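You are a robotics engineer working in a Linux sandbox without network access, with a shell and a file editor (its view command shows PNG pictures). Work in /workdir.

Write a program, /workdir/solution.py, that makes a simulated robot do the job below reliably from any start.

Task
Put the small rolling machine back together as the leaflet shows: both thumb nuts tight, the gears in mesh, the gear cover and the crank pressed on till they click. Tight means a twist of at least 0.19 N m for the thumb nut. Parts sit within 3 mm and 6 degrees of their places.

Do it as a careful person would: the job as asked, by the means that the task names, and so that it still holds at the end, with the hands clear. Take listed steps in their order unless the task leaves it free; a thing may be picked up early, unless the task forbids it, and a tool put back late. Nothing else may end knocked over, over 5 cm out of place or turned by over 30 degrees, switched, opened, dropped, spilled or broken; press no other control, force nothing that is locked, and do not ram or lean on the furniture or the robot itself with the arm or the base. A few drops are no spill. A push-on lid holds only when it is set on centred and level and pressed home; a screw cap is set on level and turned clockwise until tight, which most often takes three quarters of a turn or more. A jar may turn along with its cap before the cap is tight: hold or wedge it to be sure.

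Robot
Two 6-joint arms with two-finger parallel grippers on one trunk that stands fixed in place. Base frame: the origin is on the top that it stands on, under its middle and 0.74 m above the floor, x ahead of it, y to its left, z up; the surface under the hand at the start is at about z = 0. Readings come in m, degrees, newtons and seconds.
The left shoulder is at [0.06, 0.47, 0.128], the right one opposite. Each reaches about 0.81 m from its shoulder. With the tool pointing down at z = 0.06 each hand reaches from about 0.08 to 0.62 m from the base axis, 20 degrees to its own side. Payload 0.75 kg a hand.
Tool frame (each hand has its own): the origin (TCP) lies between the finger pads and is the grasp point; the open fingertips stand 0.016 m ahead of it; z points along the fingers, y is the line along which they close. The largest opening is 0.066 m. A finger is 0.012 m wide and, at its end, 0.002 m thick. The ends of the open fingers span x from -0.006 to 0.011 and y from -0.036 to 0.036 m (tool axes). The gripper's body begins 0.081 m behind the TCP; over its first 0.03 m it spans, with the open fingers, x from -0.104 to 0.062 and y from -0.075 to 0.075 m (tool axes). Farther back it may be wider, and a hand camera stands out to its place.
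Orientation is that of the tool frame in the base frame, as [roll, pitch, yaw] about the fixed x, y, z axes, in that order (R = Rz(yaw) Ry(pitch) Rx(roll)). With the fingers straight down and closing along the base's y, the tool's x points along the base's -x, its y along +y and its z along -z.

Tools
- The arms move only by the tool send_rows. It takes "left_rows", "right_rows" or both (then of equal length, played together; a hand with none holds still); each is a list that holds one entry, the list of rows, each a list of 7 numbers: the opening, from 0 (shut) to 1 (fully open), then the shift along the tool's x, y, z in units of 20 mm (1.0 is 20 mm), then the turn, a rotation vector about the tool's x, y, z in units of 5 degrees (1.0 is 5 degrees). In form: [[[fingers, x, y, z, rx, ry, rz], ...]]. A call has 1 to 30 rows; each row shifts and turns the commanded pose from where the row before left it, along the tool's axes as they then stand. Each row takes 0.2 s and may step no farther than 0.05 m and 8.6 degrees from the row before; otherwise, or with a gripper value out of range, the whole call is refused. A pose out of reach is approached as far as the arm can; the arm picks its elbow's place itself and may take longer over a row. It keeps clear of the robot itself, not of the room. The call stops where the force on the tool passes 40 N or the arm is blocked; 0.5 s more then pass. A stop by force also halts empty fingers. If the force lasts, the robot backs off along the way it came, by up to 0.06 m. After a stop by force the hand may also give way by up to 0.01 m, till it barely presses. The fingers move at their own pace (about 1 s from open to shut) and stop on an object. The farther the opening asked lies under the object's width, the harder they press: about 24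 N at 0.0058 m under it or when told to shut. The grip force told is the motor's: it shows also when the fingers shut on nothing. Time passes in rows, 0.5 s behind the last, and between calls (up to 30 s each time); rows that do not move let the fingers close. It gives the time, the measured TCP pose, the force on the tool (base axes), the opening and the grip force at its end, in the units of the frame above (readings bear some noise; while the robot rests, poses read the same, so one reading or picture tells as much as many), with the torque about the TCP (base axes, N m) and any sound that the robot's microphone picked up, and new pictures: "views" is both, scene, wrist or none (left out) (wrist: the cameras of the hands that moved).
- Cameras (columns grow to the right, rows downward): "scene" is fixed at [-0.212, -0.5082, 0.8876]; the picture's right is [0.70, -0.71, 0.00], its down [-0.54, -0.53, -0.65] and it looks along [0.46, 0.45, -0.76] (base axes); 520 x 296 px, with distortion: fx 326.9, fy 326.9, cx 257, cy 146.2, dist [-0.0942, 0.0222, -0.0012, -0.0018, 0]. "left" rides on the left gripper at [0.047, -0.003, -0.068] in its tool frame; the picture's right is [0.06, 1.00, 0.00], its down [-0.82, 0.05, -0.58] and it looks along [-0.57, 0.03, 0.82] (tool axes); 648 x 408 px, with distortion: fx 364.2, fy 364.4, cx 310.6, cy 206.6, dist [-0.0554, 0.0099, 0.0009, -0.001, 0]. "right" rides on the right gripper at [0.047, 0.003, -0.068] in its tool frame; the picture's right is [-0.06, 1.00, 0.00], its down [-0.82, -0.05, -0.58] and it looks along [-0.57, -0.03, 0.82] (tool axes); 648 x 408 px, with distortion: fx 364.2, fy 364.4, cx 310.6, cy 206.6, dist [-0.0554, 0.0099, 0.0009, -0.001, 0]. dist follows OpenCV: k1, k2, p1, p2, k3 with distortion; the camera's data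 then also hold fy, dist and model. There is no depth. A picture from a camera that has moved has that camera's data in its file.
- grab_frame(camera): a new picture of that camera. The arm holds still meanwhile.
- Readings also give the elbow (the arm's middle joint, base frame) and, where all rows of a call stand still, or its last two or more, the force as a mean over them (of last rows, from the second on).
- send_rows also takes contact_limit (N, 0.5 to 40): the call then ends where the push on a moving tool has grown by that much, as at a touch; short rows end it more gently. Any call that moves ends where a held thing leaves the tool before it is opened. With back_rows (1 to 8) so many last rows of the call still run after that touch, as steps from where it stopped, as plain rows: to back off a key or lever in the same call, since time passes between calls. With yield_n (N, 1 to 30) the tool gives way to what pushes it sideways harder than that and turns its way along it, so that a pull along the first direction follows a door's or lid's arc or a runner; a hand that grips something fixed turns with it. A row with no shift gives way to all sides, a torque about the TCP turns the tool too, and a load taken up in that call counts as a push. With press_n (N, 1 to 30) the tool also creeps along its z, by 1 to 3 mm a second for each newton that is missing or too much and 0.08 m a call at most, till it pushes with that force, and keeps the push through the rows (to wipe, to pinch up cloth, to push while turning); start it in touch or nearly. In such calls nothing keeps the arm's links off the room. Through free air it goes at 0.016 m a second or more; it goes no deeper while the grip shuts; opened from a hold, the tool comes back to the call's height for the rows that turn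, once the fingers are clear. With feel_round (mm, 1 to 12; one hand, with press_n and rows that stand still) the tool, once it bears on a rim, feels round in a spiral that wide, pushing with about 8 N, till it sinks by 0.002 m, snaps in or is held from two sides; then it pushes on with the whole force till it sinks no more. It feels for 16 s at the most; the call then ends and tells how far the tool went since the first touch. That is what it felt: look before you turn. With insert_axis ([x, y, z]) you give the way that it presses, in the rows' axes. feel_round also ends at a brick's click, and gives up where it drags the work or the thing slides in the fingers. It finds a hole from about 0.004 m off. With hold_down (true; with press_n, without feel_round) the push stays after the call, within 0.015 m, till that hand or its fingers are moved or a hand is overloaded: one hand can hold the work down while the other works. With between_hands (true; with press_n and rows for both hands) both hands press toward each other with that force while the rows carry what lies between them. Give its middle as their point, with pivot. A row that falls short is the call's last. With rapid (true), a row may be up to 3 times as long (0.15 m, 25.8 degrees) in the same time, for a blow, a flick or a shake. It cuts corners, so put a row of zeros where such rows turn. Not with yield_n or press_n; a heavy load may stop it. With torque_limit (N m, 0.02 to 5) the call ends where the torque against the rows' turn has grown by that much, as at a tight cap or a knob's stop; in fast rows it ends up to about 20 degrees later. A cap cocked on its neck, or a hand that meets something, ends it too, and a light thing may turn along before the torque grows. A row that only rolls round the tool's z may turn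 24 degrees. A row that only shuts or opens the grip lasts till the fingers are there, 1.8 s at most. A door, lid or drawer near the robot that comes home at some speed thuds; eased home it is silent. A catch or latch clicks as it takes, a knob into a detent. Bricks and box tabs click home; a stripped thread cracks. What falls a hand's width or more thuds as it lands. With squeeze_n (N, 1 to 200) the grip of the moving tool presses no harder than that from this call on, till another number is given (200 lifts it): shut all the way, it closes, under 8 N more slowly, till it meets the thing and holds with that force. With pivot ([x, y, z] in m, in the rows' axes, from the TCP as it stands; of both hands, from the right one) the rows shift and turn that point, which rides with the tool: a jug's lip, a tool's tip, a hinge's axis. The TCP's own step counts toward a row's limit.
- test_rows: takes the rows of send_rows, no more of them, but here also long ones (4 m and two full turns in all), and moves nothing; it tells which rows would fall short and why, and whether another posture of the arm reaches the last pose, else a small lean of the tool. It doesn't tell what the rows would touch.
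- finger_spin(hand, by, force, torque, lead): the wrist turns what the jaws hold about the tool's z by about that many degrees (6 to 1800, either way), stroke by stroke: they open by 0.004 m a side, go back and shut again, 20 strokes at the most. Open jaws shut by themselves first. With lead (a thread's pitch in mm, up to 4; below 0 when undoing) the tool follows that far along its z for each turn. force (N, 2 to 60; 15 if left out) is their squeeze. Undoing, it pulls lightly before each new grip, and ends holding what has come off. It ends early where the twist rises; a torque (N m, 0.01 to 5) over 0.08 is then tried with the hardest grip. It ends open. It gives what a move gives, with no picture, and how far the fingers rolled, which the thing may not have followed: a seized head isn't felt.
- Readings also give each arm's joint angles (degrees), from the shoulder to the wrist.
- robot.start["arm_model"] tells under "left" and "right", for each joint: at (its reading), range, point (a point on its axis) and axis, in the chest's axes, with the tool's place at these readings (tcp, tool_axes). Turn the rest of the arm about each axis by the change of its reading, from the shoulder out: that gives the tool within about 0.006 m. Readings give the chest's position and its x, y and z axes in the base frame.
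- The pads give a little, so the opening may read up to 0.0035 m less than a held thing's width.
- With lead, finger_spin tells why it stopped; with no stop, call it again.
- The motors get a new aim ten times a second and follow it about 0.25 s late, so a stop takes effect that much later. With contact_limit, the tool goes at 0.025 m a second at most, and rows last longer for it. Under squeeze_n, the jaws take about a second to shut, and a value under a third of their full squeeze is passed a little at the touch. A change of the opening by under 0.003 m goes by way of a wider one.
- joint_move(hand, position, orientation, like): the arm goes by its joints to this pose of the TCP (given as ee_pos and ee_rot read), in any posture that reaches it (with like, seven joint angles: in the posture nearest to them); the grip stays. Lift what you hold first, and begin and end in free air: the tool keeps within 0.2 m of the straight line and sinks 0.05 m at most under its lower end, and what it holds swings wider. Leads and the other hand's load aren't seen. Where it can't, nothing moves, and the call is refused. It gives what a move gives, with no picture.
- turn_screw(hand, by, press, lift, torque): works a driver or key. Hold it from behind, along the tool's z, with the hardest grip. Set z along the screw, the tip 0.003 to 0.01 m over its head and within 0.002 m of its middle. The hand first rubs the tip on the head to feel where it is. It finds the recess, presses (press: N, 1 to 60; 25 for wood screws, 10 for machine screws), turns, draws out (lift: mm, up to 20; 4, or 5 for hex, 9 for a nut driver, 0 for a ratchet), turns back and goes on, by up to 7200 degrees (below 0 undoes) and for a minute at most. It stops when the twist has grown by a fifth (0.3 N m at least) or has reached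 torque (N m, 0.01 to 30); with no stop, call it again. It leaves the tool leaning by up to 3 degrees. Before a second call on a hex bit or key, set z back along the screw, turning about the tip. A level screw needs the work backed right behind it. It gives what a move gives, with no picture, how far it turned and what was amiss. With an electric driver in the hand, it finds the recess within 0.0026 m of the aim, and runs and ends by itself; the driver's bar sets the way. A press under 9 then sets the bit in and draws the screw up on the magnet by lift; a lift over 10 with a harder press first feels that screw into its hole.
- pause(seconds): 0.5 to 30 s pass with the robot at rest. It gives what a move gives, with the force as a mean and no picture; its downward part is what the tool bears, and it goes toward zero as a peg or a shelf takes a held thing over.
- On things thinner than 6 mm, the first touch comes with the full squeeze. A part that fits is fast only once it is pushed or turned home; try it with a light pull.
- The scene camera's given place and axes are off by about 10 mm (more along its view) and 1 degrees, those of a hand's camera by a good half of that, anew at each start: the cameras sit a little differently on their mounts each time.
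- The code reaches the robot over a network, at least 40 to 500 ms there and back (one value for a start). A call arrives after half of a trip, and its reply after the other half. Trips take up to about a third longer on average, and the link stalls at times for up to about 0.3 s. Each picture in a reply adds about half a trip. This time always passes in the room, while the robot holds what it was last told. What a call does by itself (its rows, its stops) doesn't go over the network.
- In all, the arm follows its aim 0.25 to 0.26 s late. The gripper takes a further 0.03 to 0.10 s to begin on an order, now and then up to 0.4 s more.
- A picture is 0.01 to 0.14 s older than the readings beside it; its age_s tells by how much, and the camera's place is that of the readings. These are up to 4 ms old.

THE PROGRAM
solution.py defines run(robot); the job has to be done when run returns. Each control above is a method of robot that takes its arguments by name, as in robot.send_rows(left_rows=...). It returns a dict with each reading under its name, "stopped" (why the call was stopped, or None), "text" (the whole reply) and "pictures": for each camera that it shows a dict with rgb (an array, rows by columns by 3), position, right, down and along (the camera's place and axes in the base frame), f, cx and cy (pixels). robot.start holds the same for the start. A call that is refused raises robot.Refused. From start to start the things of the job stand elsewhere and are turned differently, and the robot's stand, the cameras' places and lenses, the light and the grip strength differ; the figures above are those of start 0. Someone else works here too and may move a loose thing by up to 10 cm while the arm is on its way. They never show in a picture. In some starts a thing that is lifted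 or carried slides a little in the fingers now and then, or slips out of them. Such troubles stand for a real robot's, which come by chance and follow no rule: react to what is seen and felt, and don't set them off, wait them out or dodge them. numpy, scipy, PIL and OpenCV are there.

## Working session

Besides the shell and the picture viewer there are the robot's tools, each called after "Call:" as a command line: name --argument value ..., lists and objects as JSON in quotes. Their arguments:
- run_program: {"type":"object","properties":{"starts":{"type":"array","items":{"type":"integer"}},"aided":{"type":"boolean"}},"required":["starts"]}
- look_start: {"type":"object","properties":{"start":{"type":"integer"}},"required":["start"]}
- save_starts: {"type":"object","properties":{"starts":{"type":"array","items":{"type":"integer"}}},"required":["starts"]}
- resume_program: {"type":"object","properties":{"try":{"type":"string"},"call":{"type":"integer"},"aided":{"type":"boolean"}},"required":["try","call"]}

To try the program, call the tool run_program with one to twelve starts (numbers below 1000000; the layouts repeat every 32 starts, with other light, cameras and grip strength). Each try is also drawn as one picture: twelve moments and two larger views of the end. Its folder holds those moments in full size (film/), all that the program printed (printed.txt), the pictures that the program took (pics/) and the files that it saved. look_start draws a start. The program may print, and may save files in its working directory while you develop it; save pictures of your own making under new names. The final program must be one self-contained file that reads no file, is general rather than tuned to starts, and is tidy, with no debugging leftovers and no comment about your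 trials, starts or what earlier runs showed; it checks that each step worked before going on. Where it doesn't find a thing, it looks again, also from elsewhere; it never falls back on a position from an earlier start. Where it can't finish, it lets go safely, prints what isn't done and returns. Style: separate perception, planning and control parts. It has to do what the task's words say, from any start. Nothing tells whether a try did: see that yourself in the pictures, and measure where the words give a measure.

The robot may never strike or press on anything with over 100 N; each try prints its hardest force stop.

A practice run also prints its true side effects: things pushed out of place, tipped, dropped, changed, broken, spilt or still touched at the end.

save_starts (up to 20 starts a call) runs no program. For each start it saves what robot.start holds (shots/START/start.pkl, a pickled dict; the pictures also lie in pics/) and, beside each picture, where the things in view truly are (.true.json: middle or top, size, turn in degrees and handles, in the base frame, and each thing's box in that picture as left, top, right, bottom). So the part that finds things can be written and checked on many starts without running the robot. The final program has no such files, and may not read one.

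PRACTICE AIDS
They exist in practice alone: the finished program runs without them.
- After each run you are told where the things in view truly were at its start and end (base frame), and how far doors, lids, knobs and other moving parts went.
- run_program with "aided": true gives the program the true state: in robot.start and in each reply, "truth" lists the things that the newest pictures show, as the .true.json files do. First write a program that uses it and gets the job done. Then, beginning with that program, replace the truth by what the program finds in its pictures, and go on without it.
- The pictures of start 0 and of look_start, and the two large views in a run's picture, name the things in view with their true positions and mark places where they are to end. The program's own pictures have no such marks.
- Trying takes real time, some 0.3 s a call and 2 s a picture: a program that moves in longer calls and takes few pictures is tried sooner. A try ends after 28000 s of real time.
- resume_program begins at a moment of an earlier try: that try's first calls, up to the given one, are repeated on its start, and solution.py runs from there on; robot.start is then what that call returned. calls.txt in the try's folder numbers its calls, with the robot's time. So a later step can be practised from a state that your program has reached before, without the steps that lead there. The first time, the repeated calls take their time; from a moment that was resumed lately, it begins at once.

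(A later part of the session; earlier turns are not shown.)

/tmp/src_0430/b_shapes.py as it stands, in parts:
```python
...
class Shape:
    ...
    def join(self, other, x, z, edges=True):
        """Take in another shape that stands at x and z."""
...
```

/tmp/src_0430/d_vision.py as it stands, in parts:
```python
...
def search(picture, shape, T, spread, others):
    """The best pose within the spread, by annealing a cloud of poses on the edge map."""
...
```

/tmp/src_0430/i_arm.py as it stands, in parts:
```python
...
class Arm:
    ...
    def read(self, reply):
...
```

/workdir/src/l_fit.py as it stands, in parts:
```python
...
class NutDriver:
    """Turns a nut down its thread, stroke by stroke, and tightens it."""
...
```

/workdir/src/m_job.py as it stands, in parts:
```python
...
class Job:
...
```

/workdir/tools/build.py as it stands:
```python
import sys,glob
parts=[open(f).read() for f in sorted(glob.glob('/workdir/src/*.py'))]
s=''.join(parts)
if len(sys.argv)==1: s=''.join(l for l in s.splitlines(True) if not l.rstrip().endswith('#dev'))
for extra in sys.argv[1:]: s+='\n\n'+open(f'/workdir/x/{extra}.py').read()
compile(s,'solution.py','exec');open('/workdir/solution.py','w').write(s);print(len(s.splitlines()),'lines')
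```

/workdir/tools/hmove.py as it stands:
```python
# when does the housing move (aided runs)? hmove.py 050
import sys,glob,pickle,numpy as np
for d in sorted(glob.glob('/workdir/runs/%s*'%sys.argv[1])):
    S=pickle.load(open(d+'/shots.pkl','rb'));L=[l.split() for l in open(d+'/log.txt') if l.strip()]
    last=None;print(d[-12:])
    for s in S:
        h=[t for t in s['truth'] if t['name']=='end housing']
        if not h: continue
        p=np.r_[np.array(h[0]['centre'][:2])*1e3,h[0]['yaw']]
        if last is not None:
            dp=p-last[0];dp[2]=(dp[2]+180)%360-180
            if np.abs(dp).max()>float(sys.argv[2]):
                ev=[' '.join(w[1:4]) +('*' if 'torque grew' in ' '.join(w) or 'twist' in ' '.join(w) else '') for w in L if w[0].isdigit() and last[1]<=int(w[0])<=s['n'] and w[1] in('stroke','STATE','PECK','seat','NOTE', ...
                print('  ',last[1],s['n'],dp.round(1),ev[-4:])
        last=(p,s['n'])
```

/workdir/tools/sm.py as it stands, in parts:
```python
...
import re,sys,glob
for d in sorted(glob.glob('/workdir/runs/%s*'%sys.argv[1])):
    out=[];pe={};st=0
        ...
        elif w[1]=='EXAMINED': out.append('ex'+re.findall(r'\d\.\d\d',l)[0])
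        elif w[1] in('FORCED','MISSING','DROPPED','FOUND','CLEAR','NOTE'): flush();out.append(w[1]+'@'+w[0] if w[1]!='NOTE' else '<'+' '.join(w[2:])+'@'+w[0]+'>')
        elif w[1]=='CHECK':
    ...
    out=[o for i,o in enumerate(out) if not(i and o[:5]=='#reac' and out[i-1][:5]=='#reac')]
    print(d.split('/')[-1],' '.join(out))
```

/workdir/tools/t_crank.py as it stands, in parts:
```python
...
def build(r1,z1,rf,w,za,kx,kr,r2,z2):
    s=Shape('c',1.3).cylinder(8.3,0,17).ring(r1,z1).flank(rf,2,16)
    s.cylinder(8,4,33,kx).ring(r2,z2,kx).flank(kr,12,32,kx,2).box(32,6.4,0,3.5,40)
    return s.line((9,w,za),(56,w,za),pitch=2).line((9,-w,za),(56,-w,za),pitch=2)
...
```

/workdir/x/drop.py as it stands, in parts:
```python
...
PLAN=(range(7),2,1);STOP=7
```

Call:
run_program --starts '[1,3,5,7,10,12,19,22]' --aided true

```text
start 1: the program ran to its end; ended at 787 s after 464 calls; force stops 0; side effects: none; picture: runs/052_start1/film.png
truly, at the start (base frame, m): end housing middle [0.266, 0.06, 0.078], turned -100.0 degrees; long roller middle [0.276, 0.415, 0.093], turned -71.0 degrees; short roller middle [0.296, 0.358, 0.085], turned -71.0 degrees; side plate middle [0.318, -0.108, 0.015], turned -107.0 degrees; blue wiper middle [0.21, 0.392, 0.066], turned -71.0 degrees; spacer tube middle [0.315, 0.301, 0.075], turned -71.0 degrees; nylon bush middle [0.217, -0.067, 0.007], turned 115.0 degrees; brass gear middle [0.324, 0.184, 0.005], turned -103.0 degrees; blue wiper middle [0.229, 0.336, 0.066], turned -71.0 degrees; spacer tube middle [0.249, 0.279, 0.075], turned -71.0 degrees; nylon bush middle [0.156, 0.069, 0.007], turned -66.0 degrees; brass gear middle [0.405, 0.031, 0.005], turned 25.0 degrees; thumb nut middle [0.254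, -0.319, 0.009], turned -103.0 degrees; thumb nut middle [0.274, 0.181, 0.009], turned 83.0 degrees; gear cover middle [0.312, -0.245, 0.013], turned -74.0 degrees; crank middle [0.401, 0.221, 0.018], turned 95.0 degrees
truly, at the end (base frame, m): end housing middle [0.267, 0.06, 0.078], turned -101.0 degrees; long roller middle [0.265, 0.047, 0.099], turned -131.0 degrees; short roller middle [0.27, 0.073, 0.091], turned -162.0 degrees; side plate middle [0.268, 0.06, 0.139], turned -102.0 degrees; blue wiper middle [0.274, 0.092, 0.074], turned -100.0 degrees; spacer tube middle [0.277, 0.113, 0.081], turned -56.0 degrees; nylon bush middle [0.217, -0.067, 0.007], turned 115.0 degrees; brass gear middle [0.324, 0.184, 0.005], turned -103.0 degrees; blue wiper middle [0.261, 0.028, 0.074], turned -101.0 degrees; spacer tube middle [0.257, 0.007, 0.081], turned 67.0 degrees; nylon bush middle [0.156, 0.069, 0.007], turned -66.0 degrees; brass gear middle [0.405, 0.031, 0.005], turned 25.0 degrees; thumb nut middle [0.274, 0.181, 0.009], turned 83.0 degrees; gear cover middle [0.312, -0.245, 0.013], turned -74.0 degrees; crank middle [0.401, 0.221, 0.018], turned 95.0 degrees; clear barrel middle [0.29, -0.51, 0.056], turned -90.0 degrees

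start 3: the program ran to its end; ended at 934 s after 503 calls; force stops 0; side effects: none; picture: runs/052_start3/film.png
truly, at the start (base frame, m): end housing middle [0.109, 0.181, 0.078], turned -26.0 degrees; long roller middle [0.274, 0.41, 0.093], turned -99.0 degrees; short roller middle [0.265, 0.35, 0.085], turned -99.0 degrees; side plate middle [0.389, -0.097, 0.015], turned -100.0 degrees; blue wiper middle [0.205, 0.421, 0.066], turned -99.0 degrees; spacer tube middle [0.255, 0.291, 0.075], turned -99.0 degrees; nylon bush middle [0.212, 0.209, 0.007], turned 42.0 degrees; brass gear middle [0.126, -0.062, 0.005], turned -22.0 degrees; blue wiper middle [0.196, 0.361, 0.066], turned -99.0 degrees; spacer tube middle [0.186, 0.302, 0.075], turned -99.0 degrees; nylon bush middle [0.415, 0.06, 0.007], turned -10.0 degrees; brass gear middle [0.302, -0.088, 0.005], turned -103.0 degrees; thumb nut middle [0.361, 0.125, 0.009], turned -131.0 degrees; thumb nut middle [0.16, 0.003, 0.009], turned 96.0 degrees; gear cover middle [0.207, 0.061, 0.013], turned 173.0 degrees; crank middle [0.331, 0.037, 0.018], turned 56.0 degrees
truly, at the end (base frame, m): end housing middle [0.109, 0.181, 0.078], turned -26.0 degrees; long roller middle [0.121, 0.175, 0.099], turned -147.0 degrees; short roller middle [0.097, 0.187, 0.091], turned -72.0 degrees; side plate middle [0.109, 0.18, 0.139], turned -26.0 degrees; blue wiper middle [0.138, 0.167, 0.074], turned 155.0 degrees; spacer tube middle [0.06, 0.204, 0.081], turned 95.0 degrees; nylon bush middle [0.212, 0.209, 0.007], turned 42.0 degrees; brass gear middle [0.126, -0.062, 0.005], turned -22.0 degrees; blue wiper middle [0.08, 0.195, 0.074], turned 154.0 degrees; spacer tube middle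 [0.157, 0.157, 0.081], turned -84.0 degrees; nylon bush middle [0.415, 0.06, 0.007], turned -10.0 degrees; brass gear middle [0.302, -0.088, 0.005], turned -103.0 degrees; thumb nut middle [0.361, 0.125, 0.009], turned -131.0 degrees; thumb nut middle [0.16, 0.003, 0.009], turned 96.0 degrees; gear cover middle [0.207, 0.061, 0.013], turned 173.0 degrees; crank middle [0.331, 0.037, 0.018], turned 56.0 degrees

start 5: the program ran to its end; ended at 1100 s after 490 calls; force stops 0; side effects: none; picture: runs/052_start5/film.png
truly, at the start (base frame, m): end housing middle [0.185, 0.114, 0.078], turned -74.0 degrees; long roller middle [0.309, 0.5, 0.093], turned -90.0 degrees; short roller middle [0.309, 0.44, 0.085], turned -90.0 degrees; side plate middle [0.31, 0.008, 0.015], turned -89.0 degrees; blue wiper middle [0.239, 0.503, 0.066], turned -90.0 degrees; spacer tube middle [0.309, 0.38, 0.075], turned -90.0 degrees; nylon bush middle [0.106, 0.117, 0.007], turned 108.0 degrees; brass gear middle [0.384, 0.02, 0.005], turned 84.0 degrees; blue wiper middle [0.239, 0.441, 0.066], turned -90.0 degrees; spacer tube middle [0.239, 0.38, 0.075], turned -90.0 degrees; nylon bush middle [0.292, 0.187, 0.007], turned -14.0 degrees; brass gear middle [0.2, 0.272, 0.005], turned 134.0 degrees; thumb nut middle [0.008, 0.184, 0.009], turned -47.0 degrees; thumb nut middle [0.292, 0.278, 0.009], turned -39.0 degrees; gear cover middle [0.162, -0.198, 0.013], turned 5.0 degrees; crank middle [0.348, 0.166, 0.018], turned 97.0 degrees
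truly, at the end (base frame, m): end housing middle [0.184, 0.114, 0.078], turned -73.0 degrees; long roller middle [0.187, 0.101, 0.099], turned -162.0 degrees; short roller middle [0.18, 0.126, 0.091], turned -162.0 degrees; side plate middle [0.183, 0.114, 0.139], turned -73.0 degrees; blue wiper middle [0.174, 0.144, 0.074], turned -73.0 degrees; spacer tube middle [0.168, 0.166, 0.081], turned -153.0 degrees; nylon bush middle [0.106, 0.117, 0.007], turned 108.0 degrees; brass gear middle [0.384, 0.02, 0.005], turned 84.0 degrees; blue wiper middle [0.193, 0.083, 0.074], turned -73.0 degrees; spacer tube middle [0.2, 0.062, 0.081], turned -144.0 degrees; brass gear middle [0.2, 0.272, 0.005], turned 134.0 degrees; thumb nut middle [0.008, 0.184, 0.009], turned -47.0 degrees; thumb nut middle [0.292, 0.278, 0.009], turned -39.0 degrees; gear cover middle [0.162, -0.198, 0.013], turned 5.0 degrees; crank middle [0.348, 0.166, 0.018], turned 97.0 degrees; clear barrel middle [0.24, -0.41, 0.056], turned -90.0 degrees

start 7: the program ran to its end; ended at 1083 s after 636 calls; force stops 0; side effects: none; picture: runs/052_start7/film.png
truly, at the start (base frame, m): end housing middle [0.282, 0.131, 0.078], turned -104.0 degrees; long roller middle [0.286, 0.366, 0.093], turned -119.0 degrees; short roller middle [0.257, 0.314, 0.085], turned -119.0 degrees; side plate middle [0.269, -0.068, 0.015], turned -104.0 degrees; blue wiper middle [0.225, 0.4, 0.066], turned -119.0 degrees; spacer tube middle [0.227, 0.261, 0.075], turned -119.0 degrees; nylon bush middle [0.39, 0.153, 0.007], turned -5.0 degrees; brass gear middle [0.16, 0.151, 0.005], turned -144.0 degrees; blue wiper middle [0.196, 0.348, 0.066], turned -119.0 degrees; spacer tube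 middle [0.166, 0.296, 0.075], turned -119.0 degrees; nylon bush middle [0.247, 0.031, 0.007], turned -13.0 degrees; brass gear middle [0.066, 0.145, 0.005], turned 7.0 degrees; thumb nut middle [0.199, 0.085, 0.009], turned -14.0 degrees; thumb nut middle [0.234, -0.237, 0.009], turned 95.0 degrees; gear cover middle [0.114, -0.244, 0.013], turned 95.0 degrees; crank middle [0.424, 0.352, 0.018], turned -32.0 degrees
truly, at the end (base frame, m): end housing middle [0.286, 0.13, 0.078], turned -101.0 degrees; long roller middle [0.284, 0.117, 0.099], turned -153.0 degrees; short roller middle [0.288, 0.143, 0.091], turned -160.0 degrees; side plate middle [0.285, 0.13, 0.139], turned -101.0 degrees; blue wiper middle [0.279, 0.099, 0.074], turned 79.0 degrees; spacer tube middle [0.276, 0.077, 0.081], turned -164.0 degrees; nylon bush middle [0.371, 0.156, 0.007], turned 7.0 degrees; brass gear middle [0.16, 0.151, 0.005], turned -144.0 degrees; blue wiper middle [0.292, 0.162, 0.074], turned -101.0 degrees; spacer tube middle [0.296, 0.183, 0.081], turned 160.0 degrees; nylon bush middle [0.247, 0.031, 0.007], turned -13.0 degrees; brass gear middle [0.066, 0.145, 0.005], turned 7.0 degrees; thumb nut middle [0.199, 0.085, 0.009], turned -14.0 degrees; thumb nut middle [0.234, -0.237, 0.009], turned 95.0 degrees; gear cover middle [0.114, -0.244, 0.013], turned 95.0 degrees; crank middle [0.424, 0.352, 0.018], turned -32.0 degrees

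start 10: the program ran to its end; ended at 742 s after 473 calls; force stops 0; side effects: none; picture: runs/052_start10/film.png
truly, at the start (base frame, m): end housing middle [0.193, 0.013, 0.078], turned -94.0 degrees; long roller middle [0.423, 0.334, 0.093], turned -121.0 degrees; short roller middle [0.392, 0.282, 0.085], turned -121.0 degrees; side plate middle [0.413, -0.115, 0.015], turned -111.0 degrees; blue wiper middle [0.362, 0.37, 0.066], turned -121.0 degrees; spacer tube middle [0.361, 0.231, 0.075], turned -121.0 degrees; nylon bush middle [0.366, 0.089, 0.007], turned 26.0 degrees; brass gear middle [0.293, -0.163, 0.005], turned -107.0 degrees; blue wiper middle [0.332, 0.318, 0.066], turned -121.0 degrees; spacer tube middle [0.301, 0.266, 0.075], turned -121.0 degrees; nylon bush middle [0.07, -0.068, 0.007], turned -122.0 degrees; brass gear middle [0.279, -0.016, 0.005], turned 172.0 degrees; thumb nut middle [0.43, 0.14, 0.009], turned 26.0 degrees; thumb nut middle [0.35, -0.219, 0.009], turned -67.0 degrees; gear cover middle [0.135, -0.194, 0.013], turned 49.0 degrees; crank middle [0.078, 0.27, 0.018], turned 66.0 degrees
truly, at the end (base frame, m): end housing middle [0.193, 0.013, 0.078], turned -94.0 degrees; long roller middle [0.193, 0.0, 0.099], turned -168.0 degrees; short roller middle [0.194, 0.027, 0.091], turned 177.0 degrees; side plate middle [0.193, 0.013, 0.139], turned -93.0 degrees; blue wiper middle [0.195, 0.048, 0.074], turned 86.0 degrees; spacer tube middle [0.19, -0.04, 0.081], turned -3.0 degrees; nylon bush middle [0.366, 0.089, 0.007], turned 26.0 degrees; brass gear middle [0.293, -0.163, 0.005], turned -107.0 degrees; blue wiper middle [0.191, -0.018, 0.074], turned 86.0 degrees; spacer tube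 middle [0.197, 0.068, 0.081], turned -152.0 degrees; nylon bush middle [0.07, -0.068, 0.007], turned -122.0 degrees; brass gear middle [0.28, -0.016, 0.005], turned 172.0 degrees; thumb nut middle [0.43, 0.14, 0.009], turned 26.0 degrees; thumb nut middle [0.35, -0.219, 0.009], turned -67.0 degrees; gear cover middle [0.135, -0.194, 0.013], turned 49.0 degrees; crank middle [0.078, 0.27, 0.018], turned 66.0 degrees

start 12: the program ran to its end; ended at 850 s after 416 calls; force stops 0; side effects: none; picture: runs/052_start12/film.png
truly, at the start (base frame, m): end housing middle [0.081, 0.303, 0.078], turned -29.0 degrees; long roller middle [0.327, 0.485, 0.093], turned -107.0 degrees; short roller middle [0.309, 0.428, 0.085], turned -107.0 degrees; side plate middle [0.259, 0.036, 0.015], turned -122.0 degrees; blue wiper middle [0.26, 0.506, 0.066], turned -107.0 degrees; spacer tube middle [0.292, 0.37, 0.075], turned -107.0 degrees; nylon bush middle [0.338, 0.3, 0.007], turned -101.0 degrees; brass gear middle [0.321, 0.176, 0.005], turned -3.0 degrees; blue wiper middle [0.241, 0.444, 0.066], turned -107.0 degrees; spacer tube middle [0.225, 0.391, 0.075], turned -107.0 degrees; nylon bush middle [0.285, 0.25, 0.007], turned 159.0 degrees; brass gear middle [0.399, 0.231, 0.005], turned -87.0 degrees; thumb nut middle [0.218, -0.122, 0.009], turned -105.0 degrees; thumb nut middle [0.228, 0.252, 0.009], turned 174.0 degrees; gear cover middle [0.324, -0.116, 0.013], turned 140.0 degrees; crank middle [0.375, 0.114, 0.018], turned -162.0 degrees
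truly, at the end (base frame, m): end housing middle [0.081, 0.303, 0.078], turned -29.0 degrees; long roller middle [0.092, 0.297, 0.099], turned -149.0 degrees; short roller middle [0.07, 0.31, 0.091], turned -134.0 degrees; side plate middle [0.081, 0.303, 0.139], turned -29.0 degrees; blue wiper middle [0.053, 0.318, 0.074], turned -29.0 degrees; spacer tube middle [0.128, 0.277, 0.081], turned -73.0 degrees; nylon bush middle [0.338, 0.3, 0.007], turned -101.0 degrees; brass gear middle [0.321, 0.176, 0.005], turned -3.0 degrees; blue wiper middle [0.109, 0.287, 0.074], turned 151.0 degrees; spacer tube middle [0.034, 0.329, 0.081], turned -68.0 degrees; nylon bush middle [0.285, 0.25, 0.007], turned 159.0 degrees; brass gear middle [0.399, 0.231, 0.005], turned -87.0 degrees; thumb nut middle [0.218, -0.122, 0.009], turned -105.0 degrees; thumb nut middle [0.228, 0.252, 0.009], turned 174.0 degrees; gear cover middle [0.324, -0.116, 0.013], turned 140.0 degrees; crank middle [0.375, 0.114, 0.018], turned -162.0 degrees

start 19: the program ran to its end; ended at 785 s after 463 calls; force stops 0; side effects: none; picture: runs/052_start19/film.png
truly, at the start (base frame, m): end housing middle [0.399, 0.272, 0.078], turned 95.0 degrees; long roller middle [0.276, 0.414, 0.093], turned -109.0 degrees; short roller middle [0.256, 0.357, 0.085], turned -109.0 degrees; side plate middle [0.398, 0.005, 0.015], turned -84.0 degrees; blue wiper middle [0.209, 0.433, 0.066], turned -109.0 degrees; spacer tube middle [0.236, 0.3, 0.075], turned -109.0 degrees; nylon bush middle [0.367, 0.137, 0.007], turned 28.0 degrees; brass gear middle [0.234, -0.191, 0.005], turned -86.0 degrees; blue wiper middle [0.19, 0.38, 0.066], turned -109.0 degrees; spacer tube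 middle [0.17, 0.323, 0.075], turned -109.0 degrees; nylon bush middle [0.186, 0.109, 0.007], turned -76.0 degrees; brass gear middle [0.14, 0.089, 0.005], turned -113.0 degrees; thumb nut middle [0.117, -0.123, 0.009], turned -152.0 degrees; thumb nut middle [0.182, 0.215, 0.009], turned 96.0 degrees; gear cover middle [0.253, -0.003, 0.013], turned 52.0 degrees; crank middle [0.278, 0.15, 0.018], turned -105.0 degrees
truly, at the end (base frame, m): end housing middle [0.399, 0.272, 0.078], turned 95.0 degrees; long roller middle [0.398, 0.285, 0.099], turned -145.0 degrees; short roller middle [0.4, 0.259, 0.091], turned 175.0 degrees; side plate middle [0.442, 0.084, 0.011], turned -88.0 degrees; blue wiper middle [0.397, 0.304, 0.074], turned -86.0 degrees; spacer tube middle [0.395, 0.326, 0.081], turned -145.0 degrees; nylon bush middle [0.367, 0.137, 0.007], turned 28.0 degrees; brass gear middle [0.234, -0.191, 0.005], turned -86.0 degrees; blue wiper middle [0.401, 0.24, 0.074], turned 95.0 degrees; spacer tube middle [0.403, 0.218, 0.081], turned -113.0 degrees; nylon bush middle [0.186, 0.109, 0.007], turned -76.0 degrees; brass gear middle [0.14, 0.089, 0.005], turned -113.0 degrees; thumb nut middle [0.117, -0.123, 0.009], turned -152.0 degrees; thumb nut middle [0.182, 0.215, 0.009], turned 96.0 degrees; gear cover middle [0.253, -0.003, 0.013], turned 52.0 degrees; crank middle [0.278, 0.15, 0.018], turned -105.0 degrees

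start 22: the program ran to its end; ended at 747 s after 395 calls; force stops 0; side effects: none; picture: runs/052_start22/film.png
truly, at the start (base frame, m): end housing middle [0.318, 0.026, 0.078], turned 80.0 degrees; long roller middle [0.233, 0.398, 0.093], turned -84.0 degrees; short roller middle [0.24, 0.339, 0.085], turned -84.0 degrees; side plate middle [0.427, -0.067, 0.015], turned -93.0 degrees; blue wiper middle [0.164, 0.391, 0.066], turned -84.0 degrees; spacer tube middle [0.247, 0.279, 0.075], turned -84.0 degrees; nylon bush middle [0.159, 0.066, 0.007], turned 99.0 degrees; brass gear middle [0.292, -0.149, 0.005], turned -22.0 degrees; blue wiper middle [0.17, 0.331, 0.066], turned -84.0 degrees; spacer tube middle [0.177, 0.271, 0.075], turned -84.0 degrees; nylon bush middle [0.201, 0.056, 0.007], turned 108.0 degrees; brass gear middle [0.405, 0.097, 0.005], turned 2.0 degrees; thumb nut middle [0.4, -0.205, 0.009], turned 151.0 degrees; thumb nut middle [0.132, -0.299, 0.009], turned -149.0 degrees; gear cover middle [0.262, -0.25, 0.013], turned -161.0 degrees; crank middle [0.395, 0.203, 0.018], turned -103.0 degrees
truly, at the end (base frame, m): end housing middle [0.318, 0.026, 0.078], turned 80.0 degrees; long roller middle [0.321, 0.039, 0.099], turned 153.0 degrees; short roller middle [0.316, 0.014, 0.091], turned 169.0 degrees; side plate middle [0.427, -0.067, 0.015], turned -93.0 degrees; blue wiper middle [0.288, -0.076, 0.003], turned 98.0 degrees; spacer tube middle [0.245, 0.28, 0.075], turned -81.0 degrees; nylon bush middle [0.159, 0.066, 0.007], turned 99.0 degrees; brass gear middle [0.292, -0.149, 0.005], turned -22.0 degrees; blue wiper middle [0.324, 0.058, 0.074], turned 80.0 degrees; spacer tube middle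 [0.176, 0.272, 0.075], turned -83.0 degrees; nylon bush middle [0.201, 0.056, 0.007], turned 108.0 degrees; thumb nut middle [0.4, -0.205, 0.009], turned 151.0 degrees; thumb nut middle [0.132, -0.299, 0.009], turned -149.0 degrees; gear cover middle [0.262, -0.25, 0.013], turned -161.0 degrees; crank middle [0.395, 0.203, 0.018], turned -103.0 degrees; clear barrel middle [0.34, -0.51, 0.056], turned -90.0 degrees
```

```bash
cd /workdir
python tools/sm.py 052 | sed 's/ clock.*//' | cut -c1-900; grep -h "FORCED\|FOUND" runs/052*/log.txt | cut -c1-100
```

```text
052_start1 |0 L |1 L |2 L18 |3 L-18 #thud@171 DROPPED@171 ex0.72 FOUND@184 L-30 <Trouble('the machine is out of reach') @ plan_inspection:1771 < inspect:2548 < run:2515 < set_in:2799@201> <Trouble('the machine is out of reach') @ plan_inspection:1771 < inspect:2548 < run:2515 < set_in:2799@201> <Trouble('the machine is out of reach') @ plan_inspection:1771 < inspect:2548 < run:2515 < set_in:2799@201> put90 L-43 p26:3 |4 L9 #thud@270 FORCED@271 DROPPED@271 ex0.88 FOUND@284 L9 |5 L-9 FORCED@341 DROPPED@341 ex0.70 FOUND@356 L-30 |6 R-9 <Trouble('the side plate cannot be set in as it is held') @ inspect:2545 < run:2515 < set_in:2799@408> <Trouble('the side plate cannot be set in as it is held') @ inspect:2545 < run:2515 < set_in:2799@408> <Trouble('the side plate cannot be set in as it is held') @ inspect:2545 < run:2515 < set_in:2799@408> put0 R-9 |7 => enough 464
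052_start10 |0 L chk(0.83,2.0) |1 L |2 L9 p26:2 |3 L-9 #thud@179 FORCED@180 DROPPED@180 ex0.82 FOUND@193 L30 p26:2 chk(0.90,-1.7) |4 L9 p156:2 |5 L |6 R FORCED@334 DROPPED@334 ex1.00 FOUND@347 R L8 L-9 put0 L p140:5 |7 => enough 473
052_start12 |0 L chk(0.82,1.9) |1 L chk(0.83,2.9) |2 L5 chk(0.70,2.9) chk(0.73,4.0) |3 L chk(0.74,4.5) chk(0.89,2.6) chk(0.81,1.5) chk(0.72,1.6) |4 L #thud@220 FORCED@221 DROPPED@221 ex0.92 FOUND@234 L chk(0.85,-2.0) |5 L9 #thud@285 FORCED@286 DROPPED@286 ex0.81 FOUND@299 L24 put90 L-48 |6 L p140:5 |7 => enough 416
052_start19 |0 L p26:2 |1 L #thud@119 FORCED@120 DROPPED@120 ex0.69 FOUND@137 L put90 L-48 |2 L3 p26:5 chk(0.66,4.5) chk(0.81,10.2) chk(0.90,15.1) L-43 put90 L-30 chk(0.59,0.0) |3 L9 |4 L1 |5 L9 |6 L FORCED@431 DROPPED@431 ex0.98 FOUND@444 <setback Trouble('no arm can bring the side plate to its place') @ fetch:2302 < set_in:2796 < seat:2780@450> <setback Trouble('no arm can bring the side plate to its place') @ fetch:2302 < set_in:2796 < seat:2780@456> <setback Trouble('no arm can bring the side plate to its place') @ fetch:2302 < set_in:2796 < seat:2780@462> => failed at 6 Trouble('no arm can bring the side plate to its place') @ fetch:2302 < set_in:2796 < seat:2780 < do:2769 < do:2999 < assemble:2751 < run:2746 < run:3008 463
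052_start22 |0 L10 |1 L9 FORCED@107 DROPPED@107 ex0.71 FOUND@124 L-42 p26:4 |2 L30 FORCED@192 DROPPED@192 ex0.81 FOUND@209 L-42 <Trouble('there is no free way for the left arm') @ go:2052 < go:2993 < inspect:2549 < run:2515 < set_in:2799@226> <Trouble('there is no free way for the left arm') @ go:2052 < go:2993 < inspect:2549 < run:2515 < set_in:2799@226> <Trouble('there is no free way for the left arm') @ go:2052 < go:2993 < inspect:2549 < run:2515 < set_in:2799@226> put90 L-31 p26:3 |3 L18 chk(0.66,13.0) chk(0.59,2.3) <nudge left [-36.72 9.44 73.97] [ 0.4 -3.5 -2. ]@323> <nudge left [-35.37 9.63 75.09] [ 1.1 -3.6 -0.1]@324> chk(0.65,2.5) chk(0.64,5.9) chk(0.45,-0.6) chk(0.65,16.0) <nudge left [-36.6 10.14 73.84] [ 1.1 -3.9 -0.5]@347> <nudge left [-35.93 11.06 74.35] [ 1. -0.9 -1.5]@348> chk(0.51,-0.3) chk(0.43,-7.4) chk(0.62,16.4) <nudge left [-36.08 9.93 73.62] [ 0. -4.5 0.1]@368> <nu
052_start3 |0 L |1 L9 |2 L18 #thud@136 FORCED@137 DROPPED@137 ex0.79 FOUND@150 L-23 chk(0.72,2.4) chk(0.71,2.0) |3 L2 L2 L41 MISSING@273 ex0.86 FOUND@283 L11 put90 L-30 p26:2 |4 L18 |5 L1 #thud@387 FORCED@388 DROPPED@388 ex0.92 FOUND@401 L-30 |6 R put0 L |7 => enough 503
052_start5 |0 L |1 L chk(0.79,2.8) |2 L6 #thud@126 FORCED@127 DROPPED@127 ex0.78 FOUND@140 L9 |3 L48 <Trouble('there is no free way for the left arm') @ go:2052 < go:2993 < inspect:2549 < run:2515 < set_in:2799@183> <Trouble('there is no free way for the left arm') @ go:2052 < go:2993 < inspect:2549 < run:2515 < set_in:2799@183> <Trouble('there is no free way for the left arm') @ go:2052 < go:2993 < inspect:2549 < run:2515 < set_in:2799@183> put90 L48 <Trouble('there is no free way for the left arm') @ go:2052 < go:2993 < inspect:2549 < run:2515 < set_in:2799@202> <Trouble('there is no free way for the left arm') @ go:2052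 < go:2993 < inspect:2549 < run:2515 < set_in:2799@202> <Trouble('there is no free way for the left arm') @ go:2052 < go:2993 < inspect:2549 < run:2515 < set_in:2799@202> put90 L48 <Trouble('there is no free way for the left arm') @ go:2052 < go:2993 < inspect:2549 < ru
052_start7 |0 L |1 L7 |2 L24 <blocked [-0.29 -1.11 42.5 0.56 -0.3 -0.16] [-6.7 -0.6 22.9]@135> <blocked [-0.71 -0.1 42.65 0.9 -0.06 -0.02] [-5.2 0.4 24.6]@137> <blocked [-1.68 1.27 42.62 0.72 -0.08 0.86] [-5.9 -1.1 24.7]@139> <blocked [-2.03 0.8 42.46 0.9 -0.07 -0.73] [-4.7 0.2 19.4]@141> <blocked [-0.52 0.35 42.47 1.16 -0.41 -0.12] [-5.9 -0.9 25.8]@148> <blocked [-0.78 0.53 42.39 1.05 -0.22 0.22] [-4.2 -0.1 20.7]@150> <blocked [-1.11 1.04 42.29 0.95 -0.13 0.16] [-5.1 0.9 25. ]@152> <blocked [-0.89 0.99 42.3 1.13 -0.01 1.28] [-3.1 -0.4 24.9]@154> <blocked [-0.67 1.59 42.38 1.16 -0.27 -0.8 ] [-6.2 1.3 22.5]@161> <blocked [-0.27 0.47 42.12 1.03 -0.68 -0.21] [-5.8 0.8 20.1]@163> <blocked [-0.41 0.4 42.14 1.1 -0.47 0.15] [-4. -0.8 23.1]@165> <blocked [-0.85 0.91 42.15 0.8 -0.3 -0.23] [-4.6 -1.2 23.1]@167> <blocked [ 1.97 -0.16 42.1 1.19 -0.85 0.45] [-5.5 -3.5 24.4]@174> <blocked [ 0.07 0.84 
184 FOUND blue wiper [379.53 281.53   3.57] lean 90
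271 FORCED 0.72 [226.29  94.43 241.89]
284 FOUND spacer tube [247.95 113.99  81.27] lean 0
341 FORCED 0.51 [248.67 115.73 174.81]
356 FOUND spacer tube [182.09 109.59   6.4 ] lean 90
180 FORCED 0.65 [217.08 164.41 188.09]
193 FOUND blue wiper [300.78 144.35   2.55] lean 90
334 FORCED 0.32 [268.85 -35.91 165.21]
347 FOUND side plate [306.24 -37.96   8.88] lean 13
221 FORCED 0.40 [228.19 317.52 166.29]
234 FOUND spacer tube [238.68 323.41  55.  ] lean 0
286 FORCED 0.36 [161.79 339.77 161.18]
299 FOUND spacer tube [215.79 303.09   6.4 ] lean 90
120 FORCED 0.44 [365.35 280.18 268.65]
137 FOUND short roller [303.44 229.08  12.5 ] lean 90
431 FORCED 0.24 [454.63 111.09 118.26]
444 FOUND side plate [437.8   83.01  11.39] lean 7
107 FORCED 0.14 [299.69 288.33 147.13]
124 FOUND short roller [366.31 320.75  12.5 ] lean 90
192 FORCED 0.29 [218.45 243.86 108.27]
209 FOUND blue wiper [232.22 339.76  25.03] lean 90
137 FORCED 0.41 [256.23 353.62 182.37]
150 FOUND blue wiper [198.24 426.32  60.3 ] lean 6
283 FOUND blue wiper [192.45 428.85  21.81] lean 90
388 FORCED 0.73 [ 37.32  98.74 344.26]
401 FOUND spacer tube [-74.18 283.01   6.4 ] lean 90
127 FORCED 0.73 [198.6  124.55 260.42]
140 FOUND blue wiper [195.24 157.35  28.09] lean 90
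350 FOUND spacer tube [309.52 380.33  75.27] lean 0
364 FORCED 0.58 [258.43 120.43 238.6 ]
377 FOUND spacer tube [272.03 151.37  55.  ] lean 0
376 FOUND blue wiper [413.91 162.07   2.55] lean 90
419 FORCED 0.57 [279.62 205.27 152.1 ]
434 FOUND blue wiper [247.34 196.69  10.05] lean 90
534 FORCED 0.35 [217.6  244.03 152.19]
547 FOUND spacer tube [151.51 235.93   6.4 ] lean 90
```

```bash
cd /workdir && python - <<'E'
s=open('tools/sm.py').read()
s=s.replace("'<'+' '.join(w[2:])+'@'+w[0]+'>')","'<'+note(w)+'>@'+w[0])")
s=s.replace("for d in sorted","def note(w):\n    t=' '.join(w[2:]);m=re.search(r\"\\('(.*?)'\\) @ (\\w+):\\d+ < (\\w+)\",t)\n    return ('SB ' if w[2]=='setback' else '')+m[1][:42]+' '+m[2]+'<'+m[3] if m else w[2]\nfor d in sorted",1)
s=s.replace("    print(d.split","    o2=[]\n    for o in out:\n        k=o.rsplit('@',1)[0]\n        if o2 and o2[-1][0]==k and '@' in o: o2[-1][2]+=1\n        else: o2.append([k,o,1])\n    out=[o+('x%d'%n if n>1 else '') for k,o,n in o2]\n    print(d.split")
open('tools/sm.py','w').write(s)
E
for s in 5 7 22; do python tools/sm.py 052_start$s; done; cat tools/fits.py
```

```text
052_start5 |0 L |1 L chk(0.79,2.8) |2 L6 #thud@126 FORCED@127 DROPPED@127 ex0.78 FOUND@140 L9 |3 L48 <there is no free way for the left arm go<go>@183x3 put90 L48 <there is no free way for the left arm go<go>@202x3 put90 L48 <there is no free way for the left arm go<go>@221x3 put90 L48 <there is no free way for the left arm go<go>@240x3 put90 L48 <there is no free way for the left arm go<go>@260x3 put90 L48 <there is no free way for the left arm go<go>@279x3 put90 L48 p26:2 chk(0.96,2.1) chk(0.97,1.8) |4 L DROPPED@338 ex0.93 FOUND@350 L #thud@363 FORCED@364 DROPPED@364 ex0.91 FOUND@377 L |5 L |6 L |7 => enough 490 clock 1100 wall 973 cpu 268 MB 435
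052_start7 |0 L |1 L7 |2 L24 <blocked>@135x28 p26:4 <blocked>@272x7 <the blue wiper does not go in pass_gate<run>@291 <blocked>@296x19 #thud@363 DROPPED@363 ex0.84 FOUND@376 L9 |3 L-31 #thud@418 FORCED@419 DROPPED@419 ex0.92 FOUND@434 L-30 put0 L9 |4 L |5 L18 FORCED@534 DROPPED@534 ex0.94 FOUND@547 L-36 |6 L p140:3 |7 => enough 636 clock 1083 wall 907 cpu 134 MB 412
052_start22 |0 L10 |1 L9 FORCED@107 DROPPED@107 ex0.71 FOUND@124 L-42 p26:4 |2 L30 FORCED@192 DROPPED@192 ex0.81 FOUND@209 L-42 <there is no free way for the left arm go<go>@226x3 put90 L-31 p26:3 |3 L18 chk(0.66,13.0) chk(0.59,2.3) <nudge>@323x2 chk(0.65,2.5) chk(0.64,5.9) chk(0.45,-0.6) chk(0.65,16.0) <nudge>@347x2 chk(0.51,-0.3) chk(0.43,-7.4) chk(0.62,16.4) <nudge>@368x2 chk(0.58,-0.3) chk(0.68,-3.5) chk(0.45,-6.0) chk(0.63,17.5) <nudge>@391x2 => failed at 4 Trouble('a wiper does not stay upright') @ straighten:2865 < assemble:2755 < run:2746 < run:3008 395 clock 747 wall 598 cpu 119 MB 416
# fits.py run cols scale half idx...   (idx: n or a-b)
exec(open('/workdir/tools/ld.py').read())
S=pickle.load(open(glob.glob('/workdir/runs/'+sys.argv[1])[0]+'/shots.pkl','rb'));ims=[]
idx=[i for a in sys.argv[5:] for i in (range(int(a.split('-')[0]),int(a.split('-')[1])+1) if '-' in a else [int(a)]) if i<len(S)]
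for i in idx:
    s=S[i];p=pic(s);half=int(sys.argv[4]);sc=float(sys.argv[3])
    im=draw(p,[(SHAPES[n],T,[Thing(SHAPES[a],b) for a,b in o]) for n,g,T,sp,o in s["fits"]],sc,half or None,gain=1.2)
    ims.append(label(im,f"{i} n{s['n']} {s['tag']}"))
sheet(ims,int(sys.argv[2]),'/workdir/v/a.png')
```

```bash
cd /workdir && awk '$1>=112 && $1<=150' runs/052_start7/log.txt | grep -v confirm | cut -c1-170 | head -50
```

```text
112    seat 3 [-0.16  0.12 15.84 -0.07 -0.12 -0.06] [-0.5  0.4  8.7]
118    trk 38 see_machine machine1 0.91 236 [-0.2 -0.2  0.1 -0.   0.1 -0.2]
118 CHECK short roller 0.82 [-0.73  0.74  0.15  0.83  0.14  0.  ] 139
118 STATE step 2 blue wiper clock 210 wall 164 cpu 25
118 plans blue wiper ['1.2', 'inf']
118 plans blue wiper ['2.4', 'inf']
118 plans blue wiper ['1.6', 'inf']
118 plans blue wiper ['1.4', 'inf']
121    loc 39 sees blue wiper 0.74 106 [-0.1 -0.8  0.9 -0.4  0.1  1.1]
124    loc 40 sees blue wiper 0.74 82 [-0.5  0.7 -0.9 -0.1  0.2 -1. ]
128 pick left blue wiper tilt 24 lean 0 [-1.52  0.24 -0.51  0.13  0.19  0.06] open 0.0189 28.1 [-1.6 -0.2  0.4]
130    trk 41 see_load blue wiper 0.88 65 [ 0.4 -0.1  0.6 -0.1  0.1 -0.2]
130 inspection [ 35.32 -35.37  25.  ] cost 1.99
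132    trk 42 see_load blue wiper 0.81 61 [ 1.3  0.   8.3  0.  -0.7  0.2]
132    trk 42 see_machine machine2 0.87 115 [ 0.4  0.5 -0.2  0.2  0.  -0.1]
135    NOTE blocked [-0.29 -1.11 42.5   0.56 -0.3  -0.16] [-6.7 -0.6 22.9]
137    NOTE blocked [-0.71 -0.1  42.65  0.9  -0.06 -0.02] [-5.2  0.4 24.6]
139    NOTE blocked [-1.68  1.27 42.62  0.72 -0.08  0.86] [-5.9 -1.1 24.7]
141    NOTE blocked [-2.03  0.8  42.46  0.9  -0.07 -0.73] [-4.7  0.2 19.4]
143 inspection [ 56.56 -56.5   25.  ] cost 2.49
145    trk 43 see_load blue wiper 1.0 61 [ 0.1  0.   0.3 -0.  -0.  -0. ]
145    trk 43 see_machine machine2 0.86 126 [ 0.6  0.5  0.2  0.  -0.1  0.3]
148    NOTE blocked [-0.52  0.35 42.47  1.16 -0.41 -0.12] [-5.9 -0.9 25.8]
150    NOTE blocked [-0.78  0.53 42.39  1.05 -0.22  0.22] [-4.2 -0.1 20.7]
```

```bash
cd /workdir && python tools/fits.py 052_start7 2 1.2 0 41 42 43 44
```

```text
(no output)
```

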